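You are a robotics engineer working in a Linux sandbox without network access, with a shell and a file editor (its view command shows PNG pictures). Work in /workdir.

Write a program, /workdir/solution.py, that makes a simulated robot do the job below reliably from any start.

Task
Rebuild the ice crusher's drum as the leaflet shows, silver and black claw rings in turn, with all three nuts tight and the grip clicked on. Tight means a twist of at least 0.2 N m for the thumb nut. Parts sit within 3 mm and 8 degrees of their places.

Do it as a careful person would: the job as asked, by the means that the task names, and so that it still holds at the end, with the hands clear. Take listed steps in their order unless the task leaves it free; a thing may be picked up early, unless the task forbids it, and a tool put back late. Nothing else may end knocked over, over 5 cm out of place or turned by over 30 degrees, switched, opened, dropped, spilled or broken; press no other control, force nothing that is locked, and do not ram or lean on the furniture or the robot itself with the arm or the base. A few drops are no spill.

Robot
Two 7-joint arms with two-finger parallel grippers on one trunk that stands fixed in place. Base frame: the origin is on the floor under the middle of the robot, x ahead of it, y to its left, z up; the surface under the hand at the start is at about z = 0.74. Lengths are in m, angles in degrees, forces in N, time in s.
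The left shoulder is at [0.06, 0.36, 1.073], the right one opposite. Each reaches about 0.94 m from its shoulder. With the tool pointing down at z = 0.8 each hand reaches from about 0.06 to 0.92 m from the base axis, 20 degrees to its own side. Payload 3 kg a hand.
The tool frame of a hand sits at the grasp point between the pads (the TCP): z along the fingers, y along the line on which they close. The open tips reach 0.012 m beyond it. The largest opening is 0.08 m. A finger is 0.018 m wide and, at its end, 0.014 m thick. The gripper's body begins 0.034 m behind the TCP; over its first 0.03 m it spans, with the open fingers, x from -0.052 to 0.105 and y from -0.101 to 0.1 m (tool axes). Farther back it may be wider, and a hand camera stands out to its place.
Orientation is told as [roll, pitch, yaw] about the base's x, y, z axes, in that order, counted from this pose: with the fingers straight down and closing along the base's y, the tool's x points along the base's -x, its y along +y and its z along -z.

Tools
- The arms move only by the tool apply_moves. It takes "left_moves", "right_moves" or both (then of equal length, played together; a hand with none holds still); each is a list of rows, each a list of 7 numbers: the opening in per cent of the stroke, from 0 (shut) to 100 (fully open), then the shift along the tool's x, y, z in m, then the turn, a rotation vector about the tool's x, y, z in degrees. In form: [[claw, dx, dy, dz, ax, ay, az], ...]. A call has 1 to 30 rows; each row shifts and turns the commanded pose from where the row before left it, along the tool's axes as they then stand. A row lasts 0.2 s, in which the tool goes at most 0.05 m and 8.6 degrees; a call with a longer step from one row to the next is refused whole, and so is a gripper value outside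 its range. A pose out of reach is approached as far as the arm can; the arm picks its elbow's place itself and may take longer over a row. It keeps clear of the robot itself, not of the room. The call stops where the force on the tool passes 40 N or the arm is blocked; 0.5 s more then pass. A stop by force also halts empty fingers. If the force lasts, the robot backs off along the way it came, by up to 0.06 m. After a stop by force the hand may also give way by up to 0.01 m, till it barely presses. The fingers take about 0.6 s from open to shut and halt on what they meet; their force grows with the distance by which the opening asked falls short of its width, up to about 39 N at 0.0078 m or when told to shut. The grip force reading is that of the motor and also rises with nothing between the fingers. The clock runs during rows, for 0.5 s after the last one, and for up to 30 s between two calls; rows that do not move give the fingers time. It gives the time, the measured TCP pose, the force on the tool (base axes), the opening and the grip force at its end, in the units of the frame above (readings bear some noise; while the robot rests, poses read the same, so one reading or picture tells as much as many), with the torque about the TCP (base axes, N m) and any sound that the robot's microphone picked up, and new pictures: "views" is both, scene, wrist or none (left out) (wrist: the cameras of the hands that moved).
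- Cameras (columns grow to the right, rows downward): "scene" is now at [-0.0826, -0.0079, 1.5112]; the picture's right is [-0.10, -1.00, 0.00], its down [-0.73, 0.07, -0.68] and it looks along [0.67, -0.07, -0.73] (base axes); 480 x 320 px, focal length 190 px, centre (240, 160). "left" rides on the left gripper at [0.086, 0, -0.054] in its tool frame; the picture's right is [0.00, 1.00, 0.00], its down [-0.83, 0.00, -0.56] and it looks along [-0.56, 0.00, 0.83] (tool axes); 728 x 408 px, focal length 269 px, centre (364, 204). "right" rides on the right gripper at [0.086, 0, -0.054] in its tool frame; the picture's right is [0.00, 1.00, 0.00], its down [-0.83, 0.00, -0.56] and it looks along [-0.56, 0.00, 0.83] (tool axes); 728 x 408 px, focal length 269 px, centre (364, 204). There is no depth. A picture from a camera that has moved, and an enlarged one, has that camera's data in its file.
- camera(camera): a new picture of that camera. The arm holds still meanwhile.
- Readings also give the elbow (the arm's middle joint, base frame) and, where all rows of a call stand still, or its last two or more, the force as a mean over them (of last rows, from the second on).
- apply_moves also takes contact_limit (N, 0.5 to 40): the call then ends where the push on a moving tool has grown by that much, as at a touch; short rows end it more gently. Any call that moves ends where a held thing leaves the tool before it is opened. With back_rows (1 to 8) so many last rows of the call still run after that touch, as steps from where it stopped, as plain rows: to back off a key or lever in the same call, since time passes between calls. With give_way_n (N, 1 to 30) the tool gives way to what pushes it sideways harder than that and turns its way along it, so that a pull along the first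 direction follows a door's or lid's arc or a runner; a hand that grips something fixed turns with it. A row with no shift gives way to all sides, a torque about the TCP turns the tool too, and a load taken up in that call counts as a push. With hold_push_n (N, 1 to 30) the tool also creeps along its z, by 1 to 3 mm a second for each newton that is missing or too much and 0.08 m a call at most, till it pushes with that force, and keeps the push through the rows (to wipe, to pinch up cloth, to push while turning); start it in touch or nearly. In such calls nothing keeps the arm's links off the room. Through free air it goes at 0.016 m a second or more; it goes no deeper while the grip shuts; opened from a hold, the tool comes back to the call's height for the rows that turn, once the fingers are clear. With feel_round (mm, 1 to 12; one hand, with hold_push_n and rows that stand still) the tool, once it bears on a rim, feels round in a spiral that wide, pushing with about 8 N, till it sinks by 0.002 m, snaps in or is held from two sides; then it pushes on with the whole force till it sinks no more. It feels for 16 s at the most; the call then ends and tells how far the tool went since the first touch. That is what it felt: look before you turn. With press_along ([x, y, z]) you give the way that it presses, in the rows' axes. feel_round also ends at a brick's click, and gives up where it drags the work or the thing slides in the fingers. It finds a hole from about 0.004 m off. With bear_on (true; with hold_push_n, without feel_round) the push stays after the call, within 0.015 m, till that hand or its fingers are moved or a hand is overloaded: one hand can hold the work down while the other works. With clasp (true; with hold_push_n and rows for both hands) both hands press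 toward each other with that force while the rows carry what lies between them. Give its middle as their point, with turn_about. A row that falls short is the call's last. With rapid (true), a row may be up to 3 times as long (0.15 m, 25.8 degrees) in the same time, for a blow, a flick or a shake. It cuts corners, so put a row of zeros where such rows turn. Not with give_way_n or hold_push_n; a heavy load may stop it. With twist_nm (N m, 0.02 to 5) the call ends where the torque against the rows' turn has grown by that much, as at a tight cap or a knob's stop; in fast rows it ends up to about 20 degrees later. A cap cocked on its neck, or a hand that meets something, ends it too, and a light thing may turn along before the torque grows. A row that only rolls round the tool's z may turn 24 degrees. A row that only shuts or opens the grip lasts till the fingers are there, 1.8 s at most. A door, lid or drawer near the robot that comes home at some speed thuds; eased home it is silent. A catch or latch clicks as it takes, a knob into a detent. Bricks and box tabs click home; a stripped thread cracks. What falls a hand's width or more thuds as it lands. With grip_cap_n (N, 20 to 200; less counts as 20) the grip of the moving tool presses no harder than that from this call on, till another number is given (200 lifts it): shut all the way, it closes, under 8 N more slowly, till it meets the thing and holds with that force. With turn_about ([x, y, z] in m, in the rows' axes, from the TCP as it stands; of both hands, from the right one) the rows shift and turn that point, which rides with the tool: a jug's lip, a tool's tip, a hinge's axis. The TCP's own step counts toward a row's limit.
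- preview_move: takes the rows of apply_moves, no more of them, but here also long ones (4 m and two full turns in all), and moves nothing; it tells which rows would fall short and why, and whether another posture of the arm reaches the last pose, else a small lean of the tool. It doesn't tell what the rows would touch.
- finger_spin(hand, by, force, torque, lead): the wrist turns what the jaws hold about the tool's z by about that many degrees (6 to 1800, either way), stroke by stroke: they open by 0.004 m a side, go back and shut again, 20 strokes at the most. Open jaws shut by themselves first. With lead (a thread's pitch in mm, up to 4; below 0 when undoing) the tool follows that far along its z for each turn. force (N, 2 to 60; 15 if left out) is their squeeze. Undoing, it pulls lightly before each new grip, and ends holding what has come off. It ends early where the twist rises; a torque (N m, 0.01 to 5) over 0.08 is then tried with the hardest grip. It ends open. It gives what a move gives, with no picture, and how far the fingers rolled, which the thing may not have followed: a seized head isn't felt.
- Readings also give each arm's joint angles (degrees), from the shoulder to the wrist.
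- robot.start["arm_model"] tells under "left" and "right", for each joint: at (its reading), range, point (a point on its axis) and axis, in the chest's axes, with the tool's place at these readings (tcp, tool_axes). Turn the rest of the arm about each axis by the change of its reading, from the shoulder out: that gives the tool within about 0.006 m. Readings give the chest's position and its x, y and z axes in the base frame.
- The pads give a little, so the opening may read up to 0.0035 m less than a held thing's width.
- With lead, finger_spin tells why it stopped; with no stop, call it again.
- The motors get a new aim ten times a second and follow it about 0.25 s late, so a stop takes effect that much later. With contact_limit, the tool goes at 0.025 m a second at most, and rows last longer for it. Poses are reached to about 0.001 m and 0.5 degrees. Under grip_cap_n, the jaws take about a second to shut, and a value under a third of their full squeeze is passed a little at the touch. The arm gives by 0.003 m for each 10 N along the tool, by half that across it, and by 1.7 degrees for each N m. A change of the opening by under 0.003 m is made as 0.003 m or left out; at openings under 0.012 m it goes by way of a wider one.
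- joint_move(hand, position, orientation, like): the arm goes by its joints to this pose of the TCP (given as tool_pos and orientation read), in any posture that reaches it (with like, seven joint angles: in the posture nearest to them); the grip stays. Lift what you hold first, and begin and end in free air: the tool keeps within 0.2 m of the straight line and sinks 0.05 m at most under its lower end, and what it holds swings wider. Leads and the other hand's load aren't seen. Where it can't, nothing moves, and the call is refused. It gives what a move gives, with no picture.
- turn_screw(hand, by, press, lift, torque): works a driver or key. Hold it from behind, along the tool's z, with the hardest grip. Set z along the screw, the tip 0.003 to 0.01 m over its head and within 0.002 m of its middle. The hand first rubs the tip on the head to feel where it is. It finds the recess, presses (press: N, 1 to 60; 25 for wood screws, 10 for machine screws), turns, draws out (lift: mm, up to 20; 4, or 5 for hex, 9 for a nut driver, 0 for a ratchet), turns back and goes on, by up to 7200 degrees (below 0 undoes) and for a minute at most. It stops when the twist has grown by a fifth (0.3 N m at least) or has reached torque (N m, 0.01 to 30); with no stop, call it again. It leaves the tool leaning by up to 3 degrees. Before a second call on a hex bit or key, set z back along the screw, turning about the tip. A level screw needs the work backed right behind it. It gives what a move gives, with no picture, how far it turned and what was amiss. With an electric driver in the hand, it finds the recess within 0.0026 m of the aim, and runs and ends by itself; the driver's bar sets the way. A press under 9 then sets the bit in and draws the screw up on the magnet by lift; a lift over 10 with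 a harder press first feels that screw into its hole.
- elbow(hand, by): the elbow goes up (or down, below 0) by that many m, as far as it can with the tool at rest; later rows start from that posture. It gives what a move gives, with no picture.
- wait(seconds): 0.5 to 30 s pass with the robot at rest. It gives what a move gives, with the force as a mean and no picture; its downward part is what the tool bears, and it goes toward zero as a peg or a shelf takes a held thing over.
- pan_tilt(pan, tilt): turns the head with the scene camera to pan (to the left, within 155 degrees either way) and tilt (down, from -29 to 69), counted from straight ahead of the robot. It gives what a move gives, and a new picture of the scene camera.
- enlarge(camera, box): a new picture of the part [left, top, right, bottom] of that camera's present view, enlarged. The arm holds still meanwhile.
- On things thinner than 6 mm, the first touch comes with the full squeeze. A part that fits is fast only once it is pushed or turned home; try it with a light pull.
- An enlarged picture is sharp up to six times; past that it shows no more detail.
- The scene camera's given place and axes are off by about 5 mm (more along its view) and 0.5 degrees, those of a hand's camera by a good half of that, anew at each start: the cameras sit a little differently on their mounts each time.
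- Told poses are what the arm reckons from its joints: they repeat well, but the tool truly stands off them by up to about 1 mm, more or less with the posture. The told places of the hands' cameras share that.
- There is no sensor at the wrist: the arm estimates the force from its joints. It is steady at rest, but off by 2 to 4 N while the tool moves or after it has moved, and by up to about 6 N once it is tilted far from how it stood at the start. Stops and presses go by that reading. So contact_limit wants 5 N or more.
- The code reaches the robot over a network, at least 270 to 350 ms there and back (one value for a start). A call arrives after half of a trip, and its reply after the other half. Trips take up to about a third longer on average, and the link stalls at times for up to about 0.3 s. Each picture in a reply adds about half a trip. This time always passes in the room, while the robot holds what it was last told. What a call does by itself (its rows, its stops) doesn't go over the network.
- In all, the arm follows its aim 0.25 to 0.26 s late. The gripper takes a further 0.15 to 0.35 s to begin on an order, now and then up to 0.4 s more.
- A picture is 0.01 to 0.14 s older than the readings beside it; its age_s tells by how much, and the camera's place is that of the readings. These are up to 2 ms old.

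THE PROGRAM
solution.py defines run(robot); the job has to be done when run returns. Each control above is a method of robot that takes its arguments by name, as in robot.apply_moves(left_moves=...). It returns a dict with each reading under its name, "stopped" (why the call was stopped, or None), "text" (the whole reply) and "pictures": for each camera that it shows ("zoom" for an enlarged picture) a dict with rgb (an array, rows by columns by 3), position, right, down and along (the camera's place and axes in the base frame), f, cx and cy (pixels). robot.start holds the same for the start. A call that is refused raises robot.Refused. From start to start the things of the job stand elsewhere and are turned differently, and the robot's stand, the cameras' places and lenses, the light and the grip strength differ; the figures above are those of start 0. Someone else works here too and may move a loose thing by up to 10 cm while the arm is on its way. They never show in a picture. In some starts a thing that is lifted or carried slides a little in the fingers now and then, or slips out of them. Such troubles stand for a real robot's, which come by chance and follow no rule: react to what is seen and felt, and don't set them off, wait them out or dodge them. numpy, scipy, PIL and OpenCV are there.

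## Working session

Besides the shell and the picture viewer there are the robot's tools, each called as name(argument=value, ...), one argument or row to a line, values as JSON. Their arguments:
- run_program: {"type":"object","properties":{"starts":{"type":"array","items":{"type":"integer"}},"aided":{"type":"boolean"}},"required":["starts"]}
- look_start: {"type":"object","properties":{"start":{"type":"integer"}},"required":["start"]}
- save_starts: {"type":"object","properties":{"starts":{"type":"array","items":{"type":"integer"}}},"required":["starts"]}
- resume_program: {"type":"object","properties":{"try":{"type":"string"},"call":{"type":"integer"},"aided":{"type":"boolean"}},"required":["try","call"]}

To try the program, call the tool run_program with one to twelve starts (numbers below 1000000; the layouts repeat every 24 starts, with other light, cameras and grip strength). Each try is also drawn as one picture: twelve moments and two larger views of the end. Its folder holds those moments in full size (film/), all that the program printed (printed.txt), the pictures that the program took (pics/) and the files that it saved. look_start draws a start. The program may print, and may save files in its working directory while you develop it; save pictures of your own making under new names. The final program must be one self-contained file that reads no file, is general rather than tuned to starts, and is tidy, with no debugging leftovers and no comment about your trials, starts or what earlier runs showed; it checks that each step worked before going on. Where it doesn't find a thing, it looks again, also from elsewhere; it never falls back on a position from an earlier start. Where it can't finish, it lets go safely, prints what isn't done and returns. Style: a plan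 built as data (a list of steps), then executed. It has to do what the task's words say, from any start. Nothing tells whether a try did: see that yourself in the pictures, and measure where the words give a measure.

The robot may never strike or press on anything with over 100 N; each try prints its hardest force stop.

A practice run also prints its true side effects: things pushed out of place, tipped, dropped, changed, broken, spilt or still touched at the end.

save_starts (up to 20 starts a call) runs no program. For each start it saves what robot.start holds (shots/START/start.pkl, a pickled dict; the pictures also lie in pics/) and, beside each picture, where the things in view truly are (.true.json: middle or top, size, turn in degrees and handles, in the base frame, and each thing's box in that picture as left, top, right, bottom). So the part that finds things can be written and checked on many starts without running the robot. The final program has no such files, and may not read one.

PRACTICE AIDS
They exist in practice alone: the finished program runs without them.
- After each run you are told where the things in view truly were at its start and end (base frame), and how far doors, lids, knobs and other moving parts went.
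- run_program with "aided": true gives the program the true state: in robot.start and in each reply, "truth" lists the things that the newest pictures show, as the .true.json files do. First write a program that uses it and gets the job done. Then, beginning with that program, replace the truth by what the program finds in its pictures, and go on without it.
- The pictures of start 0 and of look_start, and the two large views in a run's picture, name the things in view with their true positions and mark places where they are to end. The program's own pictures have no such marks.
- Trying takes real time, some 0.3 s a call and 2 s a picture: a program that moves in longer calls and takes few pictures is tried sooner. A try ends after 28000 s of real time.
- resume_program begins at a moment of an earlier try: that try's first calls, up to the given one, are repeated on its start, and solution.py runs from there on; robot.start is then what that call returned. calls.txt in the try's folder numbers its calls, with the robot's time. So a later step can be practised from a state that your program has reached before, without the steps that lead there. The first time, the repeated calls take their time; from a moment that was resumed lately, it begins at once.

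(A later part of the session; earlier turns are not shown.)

View /workdir/dev/m.png

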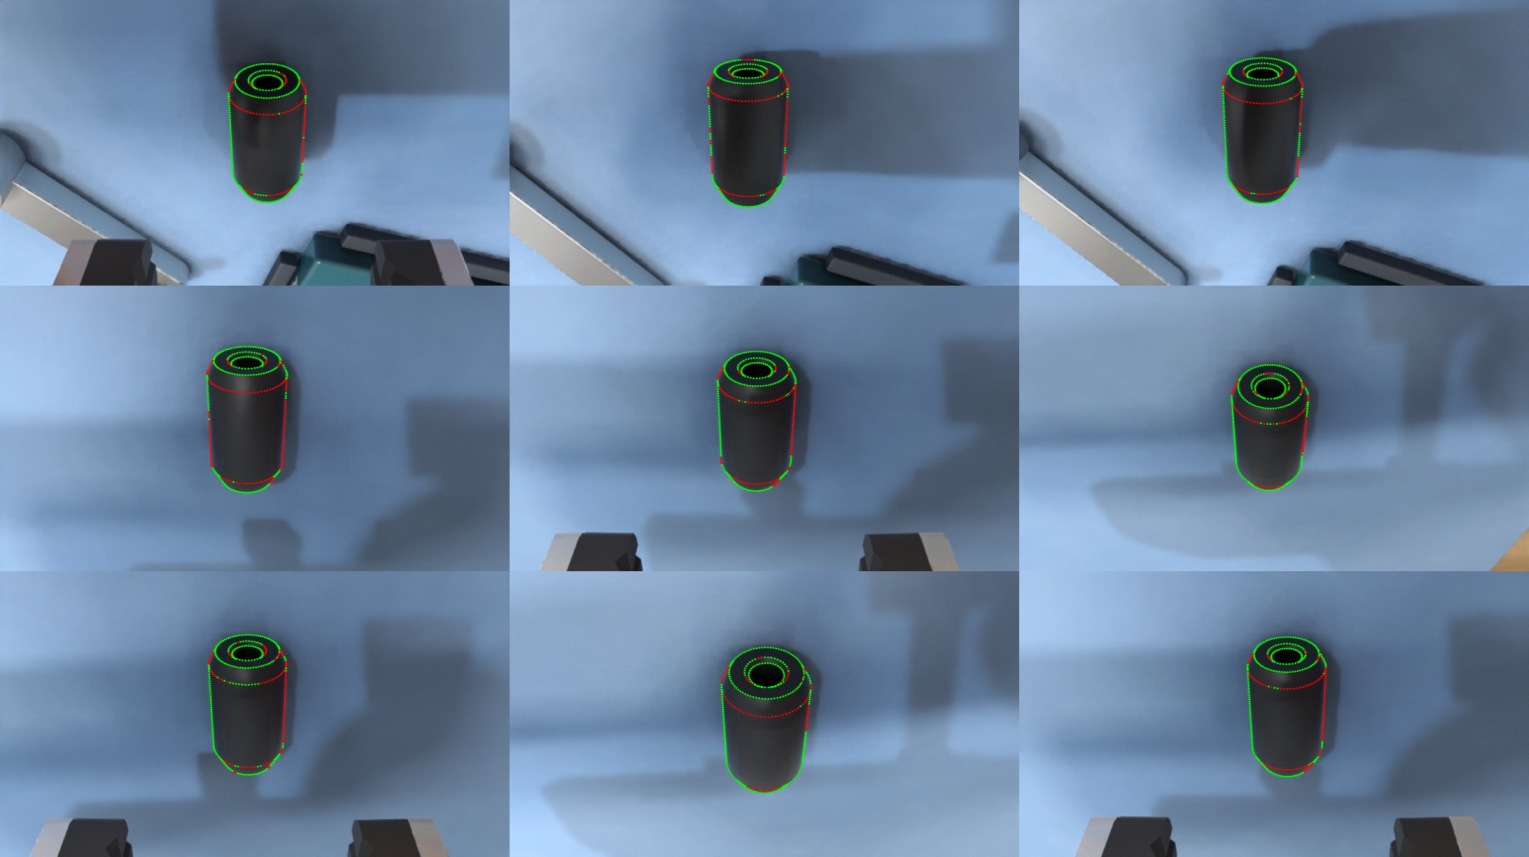

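```bash
cd /workdir && wc -l src/*.py src_bak_020/*.py && cat src/a_geom.py src/b_vision.py
```

```text
   211 src/a_geom.py
   166 src/b_vision.py
    69 src/c_parts.py
    51 src/c_parts_dev.py
   225 src/d_hand.py
   288 src/e_find.py
    90 src/f_grasp.py
   429 src/g_job.py
    12 src/h_run.py
   209 src_bak_020/a_geom.py
   170 src_bak_020/b_vision.py
    69 src_bak_020/c_parts.py
    51 src_bak_020/c_parts_dev.py
   229 src_bak_020/d_hand.py
   281 src_bak_020/e_find.py
    58 src_bak_020/f_grasp.py
   519 src_bak_020/g_job.py
    12 src_bak_020/h_run.py
  3139 total
import heapq
import re
from functools import cached_property, lru_cache
from itertools import islice, product
from typing import NamedTuple

import cv2
import numpy as np
from scipy.sparse.csgraph import connected_components
from scipy.spatial import cKDTree
from scipy.spatial.transform import Rotation

MM = 0.001
SHARP = np.cos(np.radians(22))
UP = np.array([0.0, 0.0, 1.0])


# ---------------------------------------------------------------- poses

def unit(v):
    v = np.asarray(v, float)
    return v / np.maximum(np.linalg.norm(v, axis=-1, keepdims=True), 1e-12)


def pose(rot=None, at=(0, 0, 0)):
    T = np.eye(4)
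    if rot is not None:
        T[:3, :3] = rot
    T[:3, 3] = at
    return T


def shift(x=0.0, y=0.0, z=0.0):
    return pose(at=(x, y, z))


def turn(axis, degrees):
    return pose(Rotation.from_euler(axis, degrees, degrees=True).as_matrix())


def inv(T):
    return pose(T[:3, :3].T, -T[:3, :3].T @ T[:3, 3])


def put(T, points):
    return np.asarray(points, float) @ T[:3, :3].T + T[:3, 3]


def rotvec(R):
    return Rotation.from_matrix(R[:3, :3]).as_rotvec()


def nudged(T, step):
    """T shifted by step[:3] and turned by step[3:] about its own origin, in the outer axes."""
    return pose(Rotation.from_rotvec(step[3:6]).as_matrix() @ T[:3, :3], T[:3, 3] + step[:3])


def gap(T, S):
    """The step that takes S to T."""
    return np.r_[T[:3, 3] - S[:3, 3], rotvec(T[:3, :3] @ S[:3, :3].T)]


def apart(T, S):
    """Distance in m and angle in degrees between two poses."""
    step = gap(T, S)
    return np.linalg.norm(step[:3]), np.degrees(np.linalg.norm(step[3:]))


def angle(a, b):
    return np.degrees(np.arccos(np.clip(unit(a) @ unit(b), -1, 1)))


def heading(v):
    return np.degrees(np.arctan2(v[1], v[0]))


def wrap(degrees, period=360.0):
    return (degrees + period / 2) % period - period / 2


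def scattered(points, count):
    """Indices of so many points, spread as far apart as can be."""
    chosen, distance = [], np.linalg.norm(points - points.mean(0), axis=1)
    for _ in range(count):
        chosen.append(distance.argmax())
        distance = np.minimum(distance, np.linalg.norm(points - points[chosen[-1]], axis=1))
    return np.array(chosen)


def spread(shift_mm, tilt, spin=None, rise_mm=None):
    """Standard deviations of a pose, from mm and degrees."""
    rise_mm = shift_mm if rise_mm is None else rise_mm
    spin = tilt if spin is None else spin
    return np.r_[np.array([shift_mm, shift_mm, rise_mm]) * MM, np.radians([tilt, tilt, spin])]


# ---------------------------------------------------------------- shapes (drawn in mm)

def ngon(radius, sides=40, phase=0.0, at=(0, 0)):
    a = np.radians(phase + np.arange(sides) * 360.0 / sides)
    return np.c_[np.cos(a), np.sin(a)] * radius + at


def rounded(corners):
    """Outline through corners (x, y, radius), counter-clockwise."""
    corners, points = np.array(corners, float), []
    for before, here, after in zip(np.roll(corners, 1, 0), corners, np.roll(corners, -1, 0)):
        a, b, radius = unit(before[:2] - here[:2]), unit(after[:2] - here[:2]), here[2]
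        if radius == 0:
            points.append(here[:2])
            continue
        half = np.arccos(a @ b) / 2
        centre = here[:2] + unit(a + b) * radius / np.sin(half)
        first, last = (heading(here[:2] + d * radius / np.tan(half) - centre) for d in (a, b))
        arc = np.radians(first + np.linspace(0, 1, 8) * wrap(last - first))
        points += list(centre + radius * np.c_[np.cos(arc), np.sin(arc)])
    return np.array(points)


def box(x0, x1, y0, y1, radius=0):
    return rounded([(x1, y0, radius), (x1, y1, radius), (x0, y1, radius), (x0, y0, radius)])


def prism(outline, z0, z1):
    return [(z0, np.array(outline, float)), (z1, np.array(outline, float))]


def lathe(profile, sides=40, phase=0.0, at=(0, 0)):
    return [(z, ngon(radius, sides, phase, at)) for z, radius in profile]


class Shape:
    """A rigid part: lofted solids less lofted holes. It knows its edges and what it fills."""

    def __init__(self, solids, holes=(), cell=0.4, spacing=0.8, blank=()):
        self.cell = cell * MM
        corners = np.vstack([np.c_[o, np.full(len(o), z)] for s in [*solids, *blank] for z, o in s]) * MM
        self.low, self.high = corners.min(0), corners.max(0)
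        self.middle = (self.low + self.high) / 2
        self.radius = np.linalg.norm(corners - self.middle, axis=1).max()
        self.origin = self.low - 2 * self.cell
        self.grid = np.zeros(np.ceil((self.high - self.origin) / self.cell).astype(int)[::-1] + 3, np.uint8)
        for lofts, value in ((solids, 1), (blank, 1), (holes, 0)):
            for loft in lofts:
                self._paint(loft, value)
        rows = np.vstack([self._edges(s, 1, spacing) for s in solids] + [self._edges(h, -1, spacing) for h in holes])
        points, normals = rows[:, :3] * MM, rows[:, 6:12].reshape(-1, 2, 3)
        outside = ~self.fills(points + unit(normals.sum(1)) * 1.8 * self.cell)
        rows = rows[outside]
        self.points, self.tangents = rows[:, :3] * MM, rows[:, 3:6]
        self.sides = rows[:, 6:12].reshape(-1, 2, 3)
        self.sharp = (self.sides[:, 0] * self.sides[:, 1]).sum(1) < SHARP
        self.core = self.grid
        for axis in range(3):
            self.core = self.core & np.roll(self.core, 1, axis) & np.roll(self.core, -1, axis)
        stride = max(1, round(2.0 / cell))
        self.bulk = np.argwhere(self.core[::stride, ::stride, ::stride])[:, ::-1] * stride * self.cell + self.origin

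    def _paint(self, loft, value):
        for k in range(len(self.grid)):
            z = (self.origin[2] + k * self.cell) / MM
            for (z0, a), (z1, b) in zip(loft, loft[1:]):
                if z0 <= z <= z1 and z1 > z0:
                    outline = ((a + (b - a) * (z - z0) / (z1 - z0)) * MM - self.origin[:2]) / self.cell
                    cv2.fillPoly(self.grid[k], [np.round(outline * 16).astype(np.int32)], value, shift=4)

    @staticmethod
    def _edges(loft, sign, spacing):
        """Rows of point, tangent and the normals of the two faces that meet there."""
        levels = np.array([np.c_[o, np.full(len(o), z)] for z, o in loft])
        ahead = np.roll(levels, -1, 1)
        faces = sign * unit(np.cross(ahead[:-1] - levels[:-1], levels[1:] - levels[:-1]))
        cap = np.broadcast_to(UP, levels[:1].shape)
        bands = np.concatenate([-cap, faces, cap])
        starts, ends, left, right = (np.vstack([a.reshape(-1, 3), b.reshape(-1, 3)]) for a, b in (
            (levels, levels[:-1]), (ahead, levels[1:]), (bands[:-1], faces), (bands[1:], np.roll(faces, 1, 1))))
        counts = np.maximum(1, np.round(np.linalg.norm(ends - starts, axis=1) / spacing)).astype(int)
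        edge = np.repeat(np.arange(len(counts)), counts)
        along = np.concatenate([(np.arange(n) + 0.5) / n for n in counts])[:, None]
        run = (ends - starts)[edge]
        rows = np.c_[starts[edge] + along * run, unit(run), left[edge], right[edge]]
        return rows if sign > 0 else rows[(left * right).sum(1)[edge] < SHARP]

    def corners(self, margin):
        return np.stack(np.meshgrid(*zip(self.low - margin, self.high + margin)), -1).reshape(-1, 3)

    def fills(self, points, grid=None):
        grid = self.grid if grid is None else grid
        index = np.rint((points - self.origin) / self.cell).astype(np.int32)
        index = np.clip(index, 0, np.array(grid.shape[::-1]) - 1)
        return grid[index[..., 2], index[..., 1], index[..., 0]] > 0

    def hides(self, points, eye):
        """Which of the points this shape hides from the eye; all in its own frame."""
        rays = unit(eye - points)
        safe = np.where(np.abs(rays) < 1e-9, 1e-9, rays)
        a, b = (self.low - points) / safe, (self.high - points) / safe
        near, far = np.maximum(np.minimum(a, b).max(1), self.cell), np.maximum(a, b).min(1)
        hidden, hit = np.zeros(len(points), bool), far > near
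        if hit.any():
            steps = int(min(110, (far - near)[hit].max() / self.cell / 1.5 + 2))
            depth = near[hit, None] + (far - near)[hit, None] * np.linspace(0, 1, steps)
            hidden[hit] = self.fills(points[hit, None] + rays[hit, None] * depth[..., None], self.core).any(1)
        return hidden

    def outline(self, eye):
        """Indices of the edge points that show from the eye."""
        facing = (self.sides * unit(eye - self.points)[:, None]).sum(2)
        front = facing > 0
        shown = np.flatnonzero((front[:, 0] != front[:, 1]) | (self.sharp & front.all(1)))
        return shown[~self.hides(self.points[shown] + unit(self.sides[shown].sum(1)) * self.cell / 2, eye)]


# ---------------------------------------------------------------- pictures and edge fitting

def sample(image, pixels):
    flat = pixels.reshape(len(pixels), -1, 2).astype(np.float32)
    values = cv2.remap(image, flat, None, cv2.INTER_LINEAR, borderMode=cv2.BORDER_REPLICATE)
    return values.reshape(*pixels.shape[:-1], -1)


def edge_field(image, blur):
    """Cosine and sine of twice the edges' normal direction, of length 1 on a clear edge and 0 on none."""
    dx, dy = (cv2.Sobel(image, cv2.CV_32F, *order, scale=1 / 8) for order in ((1, 0), (0, 1)))
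    power = cv2.GaussianBlur((dx * dx + dy * dy).sum(2), (0, 0), 1.0)
    field = np.dstack([(dx * dx - dy * dy).sum(2), 2 * (dx * dy).sum(2)]) / (power + 12)[..., None]
    return cv2.GaussianBlur(field, (0, 0), blur)


class View:
    """A picture with its camera's pose, and the known things (shape, pose) that may block it."""

    def __init__(self, picture, mount=np.eye(4), blocks=()):
        axes = np.stack([picture["right"], picture["down"], picture["along"]], 1)
        self.told = pose(Rotation.from_matrix(axes).as_matrix(), picture["position"])
        self.camera = self.told @ mount
        self.f, self.centre = picture["f"], np.array([picture["cx"], picture["cy"]]) - 0.5
        self.rgb = np.ascontiguousarray(picture["rgb"])
        self.size = np.array(self.rgb.shape[1::-1])
        self.blocks = list(blocks)

    @property
    def eye(self):
        return self.camera[:3, 3]

    @cached_property
    def colours(self):
        """log2 of red to green, blue to green, and green, counted from the colour of the blue mat."""
        rgb = self.rgb.astype(np.float32) + 2
        red, green, blue = rgb.transpose(2, 0, 1)
        bluish = rgb[(blue > 1.15 * red) & (blue > green) & (green > 1.05 * red) & (green > 50)]
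        tones = np.log2(rgb / np.median(bluish if len(bluish) > 2000 else rgb.reshape(-1, 3), axis=0))
        return (tones[..., [0, 2, 1]] - tones[..., 1:2] * [1, 1, 0]).astype(np.float32)

    def project(self, points):
        local = put(inv(self.camera), points)
        return local[..., :2] / np.maximum(local[..., 2:], 1e-3) * self.f + self.centre

    def within(self, pixels, margin=3):
        return ((pixels >= margin) & (pixels < self.size - margin)).all(-1)

    def blocked(self, points, blocks=()):
        hidden = np.zeros(len(points), bool)
        for shape, T in [*self.blocks, *blocks]:
            back = inv(T)
            hidden |= shape.hides(put(back, points), put(back, self.eye))
        return hidden

    @lru_cache(maxsize=12)
    def smooth(self, blur):
        return cv2.GaussianBlur(np.sqrt(self.rgb.astype(np.float32) + 8) * 16, (0, 0), blur)

    @lru_cache(maxsize=12)
    def grain(self, blur):
        return edge_field(self.smooth(0.7), blur)


class Edges:
    """The edge points of a posed shape in one view, each with the picture's edges found across it."""

    def __init__(self, shape, T, view, reach, blocks=(), most=500):
        index = shape.outline(put(inv(T), view.eye))
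        self.whole = max(len(index), 1)
        index = index[view.within(view.project(put(T, shape.points[index])))]
        stride = max(1.0, len(index) / most)
        index = index[np.arange(0, len(index) - 0.5, stride).astype(int)]
        index = index[~view.blocked(put(T, shape.points[index]), blocks)]
        points, tangents = put(T, shape.points[index]), shape.tangents[index] @ T[:3, :3].T
        pixels = view.project(points)
        run = (view.project(points + tangents * 0.1 * MM) - pixels) / (0.1 * MM)
        self.scale = view.f / np.linalg.norm(put(T, shape.middle) - view.eye)
        keep = np.linalg.norm(run, axis=1) > 0.25 * self.scale
        self.view, self.index, self.points = view, index[keep], shape.points[index[keep]]
        self.seen = len(self.index) * stride / self.whole
        self.pixels, along = pixels[keep], unit(run[keep])
        self.normals = along[:, ::-1] * [1, -1]
        self.found = self._search(along, max(reach * self.scale, 2.0)) if keep.any() else np.zeros((0, 1))

    def _search(self, along, reach):
        step = max(0.5, reach / 20)
        across = np.arange(-np.ceil(reach / step) - 3, np.ceil(reach / step) + 3.5) * step
        lengthwise = np.array([-1.0, -0.5, 0.0, 0.5, 1.0]) * np.clip(0.5 * MM * self.scale, 1.0, 4.0)
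        spots = (self.pixels[:, None, None] + self.normals[:, None, None] * across[None, :, None, None]
                 + along[:, None, None] * lengthwise[None, None, :, None])
        strips = sample(self.view.smooth(0.7 if step < 0.9 else 1.3), spots)
        lines = strips.mean(2)
        slope = np.linalg.norm(lines[:, 2:] - lines[:, :-2], axis=2) / (2 * step)
        askew = np.linalg.norm(strips[:, 1:-1, 3:].mean(2) - strips[:, 1:-1, :2].mean(2), axis=2) / (1.5 * lengthwise[-1])
        a, b, c = slope[:, :-2], slope[:, 1:-1], slope[:, 2:]
        width = 2 * int(3 / step) + 1
        nearby = cv2.dilate(b, np.ones((1, width), np.uint8))
        peak = (b >= a) & (b > c) & (b > 1.6) & (b > 0.5 * nearby) & (b > 1.5 * askew[:, 1:-1])
        where = across[2:-2] + step * 0.5 * (a - c) / np.minimum(a - 2 * b + c, -1e-6)
        order = np.argsort(-np.where(peak, b, 0), axis=1)[:, :4]
        take = lambda values: np.take_along_axis(values, order, 1)
        self.strength = take(b)
        return np.where(take(peak), take(where), 1e4)

    def misses(self, T):
        """Distance (px) to the nearest edge found, its weight, and its derivative by the pose."""
        view, points = self.view, put(T, self.points)
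        local = put(inv(view.camera), points)
        depth = np.maximum(local[:, 2:], 1e-3)
        moved = ((local[:, :2] / depth * view.f + view.centre - self.pixels) * self.normals).sum(1)
        misses = self.found - moved[:, None]
        rows, best = np.arange(len(points)), np.abs(misses).argmin(1)
        slope = np.c_[self.normals, -(self.normals * local[:, :2] / depth).sum(1)] * view.f / depth
        slope = slope @ view.camera[:3, :3].T
        weight = np.clip(self.strength[rows, best] / 6.0, 0.2, 1.0) if len(rows) else np.zeros(0)
        return misses[rows, best], weight, np.c_[slope, np.cross(points - T[:3, 3], slope)]


def aligned(shape, T, views, ranges, blocks=(), step=1.0):
    """T shifted, by up to the ranges (mm) along the outer axes, to where the views show its edges best."""
    axes = [np.linspace(-r, r, 2 * int(np.ceil(r / step)) + 1) for r in ranges]
    shifts = np.stack(np.meshgrid(*axes), -1).reshape(-1, 3) * MM
    merit = -0.02 * ((shifts / (np.array(ranges) * MM + 1e-9)) ** 2).sum(1)
    for view in views:
        edges = Edges(shape, T, view, 0, blocks, 90)
        if len(edges.pixels):
            middle = put(T, shape.middle)
            moves = view.project(middle + shifts) - view.project(middle)
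            field = sample(view.grain(max(0.5, round(step * MM * edges.scale) / 2)), edges.pixels[:, None] + moves)
            nx, ny = edges.normals.T[..., None]
            merit += (field[..., 0] * (nx * nx - ny * ny) + field[..., 1] * 2 * nx * ny).mean(0) / len(views)
    return shift(*shifts[merit.argmax()]) @ T


class Fit:
    """A shape's pose fitted to views.

    score is the share of its shown edges that the pictures bear out, with the weakest direction counting half.
    """

    def __init__(self, shape, start, views, doubt, reaches=(3.0, 1.5, 0.7, 0.4), blocks=(), prior=None, most=500):
        self.shape, self.pose, self.views = shape, start.copy(), views
        prior = start if prior is None else prior
        pull = np.diag(1 / np.asarray(doubt) ** 2) if np.ndim(doubt) == 1 else np.linalg.inv(doubt)
        self.information = pull
        for reach in reaches:
            self.edges = [Edges(shape, self.pose, view, reach * MM, blocks, most) for view in views]
            for shrink in (1.0, 0.8, 0.6, 0.5, 0.4):
                matrix, push = pull.copy(), pull @ gap(prior, self.pose)
                for edges in self.edges:
                    miss, weight, slope = edges.misses(self.pose)
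                    band = max(reach * MM * edges.scale * shrink, 1.2)
                    weight = weight * np.clip(1 - (miss / band) ** 2, 0, 1) ** 2 / (band * 0.6) ** 2
                    weight *= min(1.0, 150 / max(len(miss), 1))
                    matrix += slope.T @ (slope * weight[:, None])
                    push += slope.T @ (weight * miss)
                self.pose = nudged(self.pose, np.linalg.solve(matrix, push))
                self.information = matrix
        hits = np.concatenate([np.abs(e.misses(self.pose)[0]) < max(1.0, 0.22 * MM * e.scale) for e in self.edges])
        across = (np.vstack([e.normals for e in self.edges]) @ ngon(1, 16)[:8].T) ** 4
        shares = across[hits].sum(0) / np.maximum(across.sum(0), 6)
        self.score = (shares.mean() + shares.min()) / 2
        self.seen = max(e.seen for e in self.edges)
```

```bash
cd /workdir && cat src/c_parts.py src/d_hand.py
```

```text
# ---------------------------------------------------------------- the parts

def ring_shape(phase):
    claw = np.array([(6.25, 11.45), (7.95, 19.6), (3.1, 29.0), (-8.25, 33.2), (-5.2, 24.6), (-5.85, 10.8)])
    star = np.vstack([claw @ turn("z", phase + a)[:2, :2].T for a in range(0, 360, 60)])
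    return Shape([prism(star, 0, 5), lathe([(5, 13.05), (13.4, 13.05), (14, 12.45)])],
                 [lathe([(0, 9.4), (0.8, 8.5), (14, 8.5)], 6, 30)])


def rod_holes(x, top):
    return [lathe([(0, 5.4), (0.8, 4.6), (top, 4.6)], at=(x, y)) for y in (-30, 30)]


def comb_shape():
    tooth = rounded([(-8, 15.8, 0), (-30.7, 4, 1), (-30.7, -3.9, 1), (-8, -9.7, 0)])
    return Shape([prism(box(-8, 8, -38, 38, 6.1), 0, 14), prism(tooth, 6.9, 11.6)], rod_holes(0, 14))


def plate_shape():
    half = [(56, 39, 6.2), (38, 39, 4.2), (38, 20, 4.2), (-20, 20, 10)]
    outline = rounded(half + [(x, -y, r) for x, y, r in half[::-1]])
    return Shape([prism(outline, 0, 10)], rod_holes(47, 10) + [lathe([(0, 10.3), (10, 10.3)])])


def bush_shape():
    return Shape([lathe([(-9, 9), (-8, 10), (0, 10)]), lathe([(0, 14), (13, 14)])],
                 [lathe([(-9, 7.3), (-8.1, 6.4), (13, 6.4)])])


def nut_shape():
    return Shape([lathe([(0, 12.6), (1.1, 13.7), (10.9, 13.7), (12, 12.6)])], [lathe([(0, 4.35), (12, 4.35)])])


def crank_shape():
    arm = rounded([(-9, 7.2, 0), (-89.6, 8.9, 8.1), (-89.6, -8.9, 8.1), (-9, -7.2, 0)])
    return Shape([prism(arm, 0, 9), lathe([(0, 12), (18, 12)]), lathe([(9, 4), (27.3, 4), (29.7, 2.5)], at=(-80, 0))],
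                 [lathe([(0, 6.37), (18, 6.37)], 4, 45)])


def grip_shape():
    return Shape([lathe([(0, 9), (4, 11), (34, 11), (40, 8)])], [lathe([(0, 5.3), (1, 4.3), (22, 4.3)])])


def base_shape():
    rods = [lathe([(0, 4), (103.8, 4), (105.5, 3)], at=(47, y)) for y in (-30, 30)]
    shaft = [lathe([(0, 8.1), (82, 8.1), (84, 6.65)], 6, 30), lathe([(84, 6), (106.8, 6), (107.8, 5)]),
             lathe([(107.8, 5.87), (125.4, 5.87)], 4, 45), lathe([(125.4, 4), (135.8, 4), (137.5, 3)])]
    return Shape([prism(box(-54.8, 69.7, -49.6, 49.6, 1.5), -14, 0), *rods, *shaft], cell=0.6)


def pads_shape(opening):
    """Both finger ends, drawn with z along the closing line."""
    side = rounded([(8.8, -12, 4.6), (8.8, 5.45, 0), (-8.8, 5.45, 0), (-8.8, -12, 4.6)])
    slab = lambda outline, a, b: [prism(outline, *np.sort(sign * (opening / MM / 2 + np.array([a, b])))) for sign in (1, -1)]
    return Shape(slab(side, 0, 9.5) + slab(side, 9.5, 14.3), blank=slab(box(-10, 10, 5.2, 8), 8.5, 16))


def finger_shape(pad):
    """The finger on the tool's +y side, from its pad's face; with pad False, only what lies behind the pad."""
    stem = [(-36, box(-11, 11, 14, 26.5)), (-21, box(-11, 11, 14, 26.5)), (-5, box(-9.5, 9.5, 7.5, 15))]
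    end = [(-6, box(-9.4, 9.4, -0.5, 15)), (9, box(-9.4, 9.4, -0.5, 15)), (12.6, box(-7, 7, -0.5, 15))]
    return Shape([stem, end] if pad else [stem], cell=0.5, spacing=50)


FINGER, FINGER_STEM = finger_shape(True), finger_shape(False)
PADS_IN_TOOL = pose([[1, 0, 0], [0, 0, 1], [0, -1, 0]])
BASE = base_shape()


# ---------------------------------------------------------------- a hand

DOWN = pose(np.diag([-1.0, 1.0, -1.0]))
CAMERA_IN_TOOL = pose(Rotation.from_matrix([[0, -0.8268, -0.5625], [1, 0, 0], [0, -0.5625, 0.8268]]).as_matrix(),
                      (0.086, 0, -0.054))
STROKE = 0.08


class Trouble(Exception):
    """A step did not go as it should."""


def upright(at, spin=0.0, lean=(0, 0, 0)):
    """A tool pose: pointing down, spun about the vertical, then leaned by a rotation vector (degrees)."""
    return pose(Rotation.from_rotvec(lean, degrees=True).as_matrix(), at) @ turn("z", spin) @ DOWN


def spin_and_lean(T):
    axis = np.cross(-UP, T[:3, 2])
    lean = unit(axis) * angle(-UP, T[:3, 2])
    level = Rotation.from_rotvec(-lean, degrees=True).as_matrix() @ T[:3, :3]
    return heading(-level[:, 0]), lean


BODY = np.array([(-22, 22, -101, 101, -64, -34), (-32, 32, -104, 104, -130, -64), (-53, -22, -16, 16, -90, -44),
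                 (22, 69, -22, 22, -110, -50), (69, 105, -22, 22, -110, -36), (-50, 50, -50, 50, -230, -110)]) * MM
FINGER_BOXES = np.array([(-9, 9, 0, 14.5, -6, 9), (-6, 6, 0, 14.5, 9, 12), (-10, 10, 7, 21, -14, -5),
                         (-11, 11, 10, 27, -36, -14)]) * MM


def hand_boxes(opening):
    """The hand as boxes in its tool frame, each a lower and an upper corner."""
    finger = FINGER_BOXES + np.array([0, 0, 1, 1, 0, 0]) * opening / 2
    boxes = np.vstack([BODY, finger, finger[:, [0, 1, 3, 2, 4, 5]] * (1, 1, -1, -1, 1, 1)])
    return boxes[:, ::2], boxes[:, 1::2]


def clearance(tool, opening, points, sweep=0.0, far=0.02):
    """How far the points keep from a hand that has come so far along its axis; below 0 inside it."""
    low, high = hand_boxes(opening)
    low, local, room = low - (0, 0, sweep), put(inv(tool), points), far
    for group in (slice(0, len(BODY)), slice(len(BODY), None)):
        near = local[((local > low[group].min(0) - far) & (local < high[group].max(0) + far)).all(1), None]
        beyond = np.maximum(low[group] - near, near - high[group])
        room = (np.linalg.norm(np.maximum(beyond, 0), axis=2) + np.minimum(beyond.max(2), 0)).min(initial=room)
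    return room


def hand_points(opening):
    """Points on the faces of the gripper, in its tool frame."""
    faces = []
    for low, high in zip(*hand_boxes(opening)):
        spacing = 4 * MM if low[2] > -0.04 else 8 * MM
        axes = [np.linspace(a, b, int((b - a) / spacing) + 2) for a, b in zip(low, high)]
        grid = np.stack(np.meshgrid(*axes), -1).reshape(-1, 3)
        faces.append(grid[((grid == low) | (grid == high)).any(1) & (grid[:, 2] > -0.13)])
    return np.vstack(faces)


class Hand:
    """One arm with its gripper and camera."""

    def __init__(self, robot, side):
        self.robot, self.side = robot, side
        self.sign = 1 if side == "left" else -1
        self.shoulder = np.array(robot.start["chest position"]) + robot.start["arm_model"][side]["point"][0]
        self.rest, self.mount, self.clicked = upright((0.40, 0.42 * self.sign, 1.03)), np.eye(4), False
        self.load = self.base = None    # the held part, in the tool's frame; the base as this hand sees it
        self.read(robot.start)
        self.aim, self.opening = self.pose.copy(), STROKE
        picture = robot.start["pictures"][side]
        self.lens = {name: picture[name] for name in ("f", "cx", "cy")}
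        self.frame = np.array(picture["rgb"].shape[1::-1])

    def read(self, reply):
        value = lambda name: reply[f"{self.side}_{name}"]
        self.reply = reply
        self.pose = pose(Rotation.from_euler("xyz", value("orientation"), degrees=True).as_matrix(),
                         value("tool_pos")) @ DOWN
        self.width, self.force = value("grip_width"), np.array(value("ft_force"))
        self.joints = np.array(value("joint angles"))
        self.clicked |= bool(re.search(r"heard:.*(snap|click)", reply["text"]))
        return reply

    @property
    def holding(self):
        return self.opening == 0 and self.width > 4 * MM

    @property
    def parked(self):
        return apart(self.aim, self.rest)[0] < 0.02

    def unwound(self, T, bias=0.0):
        """T's spin, counted so that the wrist reaches it without passing its stop."""
        middle = heading(T[:3, 3] - self.shoulder) - 45 * self.sign + bias
        return middle + wrap(spin_and_lean(T)[0] - middle)

    def strain(self, T):
        """How near the wrist's stop this pose is: 0 in mid range, 1 at the stop."""
        return abs(self.unwound(T) - heading(T[:3, 3] - self.shoulder) + 45 * self.sign) / 164

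    def stretch(self, T):
        """How near the end of the arm's reach this pose is: 0 well within it, 1 at the end."""
        return max(0.0, np.linalg.norm(put(T, (0, 0, -0.21)) - self.shoulder) - 0.77) / 0.038

    def effort(self, T):
        """How hard this pose is on the arm: near the wrist's stop, stretched, or pointing back or upward."""
        outward, level = unit((T[:3, 3] - self.shoulder) * (1, 1, 0)), T[:3, 2] * (1, 1, 0)
        backward = (np.linalg.norm(level) - level @ outward) / 2 + 2 * max(0.0, T[2, 2])
        return self.strain(T) ** 2 + self.stretch(T) ** 2 + backward

    def path(self, goals, step, turn_step):
        """Poses from the present aim through the goals, with lean and spin changing evenly."""
        poses, spin = [self.aim], self.unwound(self.aim, self.sign * (self.joints[6] + 45) / 2)
        for goal in goals:
            distance, degrees = apart(poses[-1], goal)
            first = np.r_[poses[-1][:3, 3], spin, spin_and_lean(poses[-1])[1]]
            spin = self.unwound(goal) if degrees > 30 else spin + wrap(spin_and_lean(goal)[0] - spin)
            change = np.r_[goal[:3, 3], spin, spin_and_lean(goal)[1]] - first
            swing = abs(change[3]) + np.linalg.norm(change[4:])
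            for t in np.linspace(0, 1, int(np.ceil(max(distance / step, swing / turn_step) - 1e-6)) + 1)[1:]:
                now = first + t * change
                poses.append(upright(now[:3], now[3], now[4:]))
        return poses

    def rows(self, goals, step, turn_step):
        poses = self.path(goals, step, turn_step)
        changes = [inv(a) @ b for a, b in zip(poses, poses[1:])] or [np.eye(4)]
        return np.array([[100 * self.opening / STROKE, *T[:3, 3], *np.degrees(rotvec(T))] for T in changes]).tolist()

    def still(self, count):
        return [[100 * self.opening / STROKE] + [0.0] * 6] * count

    def reaches(self, *goals):
        """Whether the arm can follow this path from where it stands."""
        try:
            reply = self.robot.preview_move(**{self.side + "_moves": self.rows(goals, 0.3, 45)[:30]})
        except self.robot.Refused:
            return False
        return "every row is in reach" in reply["text"]

    def send(self, rows, **options):
        for first in range(0, len(rows), 30):
            reply = self.read(self.robot.apply_moves(**{self.side + "_moves": rows[first:first + 30]}, **options))
            if reply["stopped"]:
                break
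        return reply["stopped"]

    def move(self, *goals, opening=None, step=0.04, settle=0, **options):
        """Go through the goals; returns why the move was stopped, or None."""
        if opening is not None:
            self.opening = float(np.clip(opening, 0, STROKE))
        for leg in [goals] if options else [goals, goals[-1:]]:
            stopped = self.send(self.rows(leg, step, 8.0) + self.still(settle), **options)
            distance, degrees = apart(self.pose, goals[-1])
            if not stopped and distance < 2.5 * MM and degrees < 2:
                self.aim = nudged(goals[-1], 0.25 * gap(self.pose, goals[-1]))
                return None
            self.aim = self.pose.copy()
            if stopped:
                return stopped
        return "it fell short"

    def push(self, newtons, *goals, **options):
        """Press straight down with this force, for a moment or while going slowly through the goals."""
        self.send(self.rows(goals, 1 * MM, 1.0) if goals else self.still(8), hold_push_n=newtons,
                  press_along=(-UP @ self.pose[:3, :3]).tolist(), **options)
        self.aim = self.pose.copy()

    def spin(self, degrees, pitch, torque):
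        """Turn the nut between the fingers along its thread; tells whether the twist ended that."""
        reply = self.read(self.robot.finger_spin(hand=self.side, by=degrees, force=40, torque=torque,
                                                 lead=float(np.copysign(pitch / MM, degrees))))
        self.aim = self.pose.copy()
        self.opening = 0.0 if reply[self.side + "_finger_force"] > 10 else min(self.width, STROKE)
        return bool(re.search("twist|too hard", reply["stopped"] or ""))

    def lift_elbow(self):
        """Turning the wrist swings the elbow aside bit by bit, till the shoulder would meet its stop."""
        if abs(self.joints[2]) > 25 and angle(self.pose[:3, 2], -UP) < 50:
            self.read(self.robot.elbow(hand=self.side, by=0.25))

    def jaws(self, opening):
        self.opening = float(np.clip(opening, 0, STROKE))
        self.send(self.still(1))
        return self.width

    def fingers(self, finger=FINGER, tool=None):
        tool = self.pose if tool is None else tool
        return [(finger, tool @ turn("z", a) @ shift(y=self.width / 2)) for a in (0, 180)]

    def look(self, points=None, blocks=(), zoom=6.0):
        """A picture from the hand's camera, enlarged as far as it still holds the points."""
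        if points is None:
            picture = self.robot.camera(camera=self.side)["pictures"][self.side]
        else:
            local = put(inv(self.pose @ CAMERA_IN_TOOL @ self.mount), points)
            pixels = local[:, :2] / np.maximum(local[:, 2:], 0.02) * self.lens["f"] + (self.lens["cx"], self.lens["cy"])
            low, high = np.clip(pixels.min(0), 0, self.frame), np.clip(pixels.max(0), 0, self.frame)
            half = self.frame / 2 * np.clip(((high - low) / self.frame).max(), 1 / zoom, 1)
            centre = np.clip((low + high) / 2, half, self.frame - half)
            corners = [int(round(v)) for v in (*(centre - half), *(centre + half))]
            picture = self.robot.enlarge(camera=self.side, box=corners)["pictures"]["zoom"]
        view = View(picture, self.mount)
        view.tool = view.told @ inv(CAMERA_IN_TOOL)
        view.blocks = [*blocks, *self.fingers(tool=view.tool)]
        return view

    def look_at(self, shape, T, margin, blocks=()):
        return self.look(put(T, shape.corners(margin)), blocks)

    def calibrate(self):
        """Find how the camera truly sits on the hand from a picture of the finger ends; tells whether that worked."""
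        pads = pads_shape(self.jaws(0.036))
        self.mount = np.eye(4)
        view = self.look_at(pads, self.pose @ PADS_IN_TOOL, 10 * MM)
        view.camera, view.blocks = CAMERA_IN_TOOL, self.fingers(FINGER_STEM, np.eye(4))
        starts = [aligned(pads, shift(*CAMERA_IN_TOOL[:3, 2] * depth) @ PADS_IN_TOOL, [view], (12, 10, 0), step=0.5)
                  for depth in np.arange(-15, 16, 2.5) * MM]
        fit = max((Fit(pads, start, [view], spread(4, 0.3), (1.5, 0.7, 0.4), prior=PADS_IN_TOOL, most=300)
                   for start in starts), key=lambda f: f.score)
        self.mount = inv(CAMERA_IN_TOOL) @ PADS_IN_TOOL @ inv(fit.pose) @ CAMERA_IN_TOOL
        return fit.score > 0.55
```

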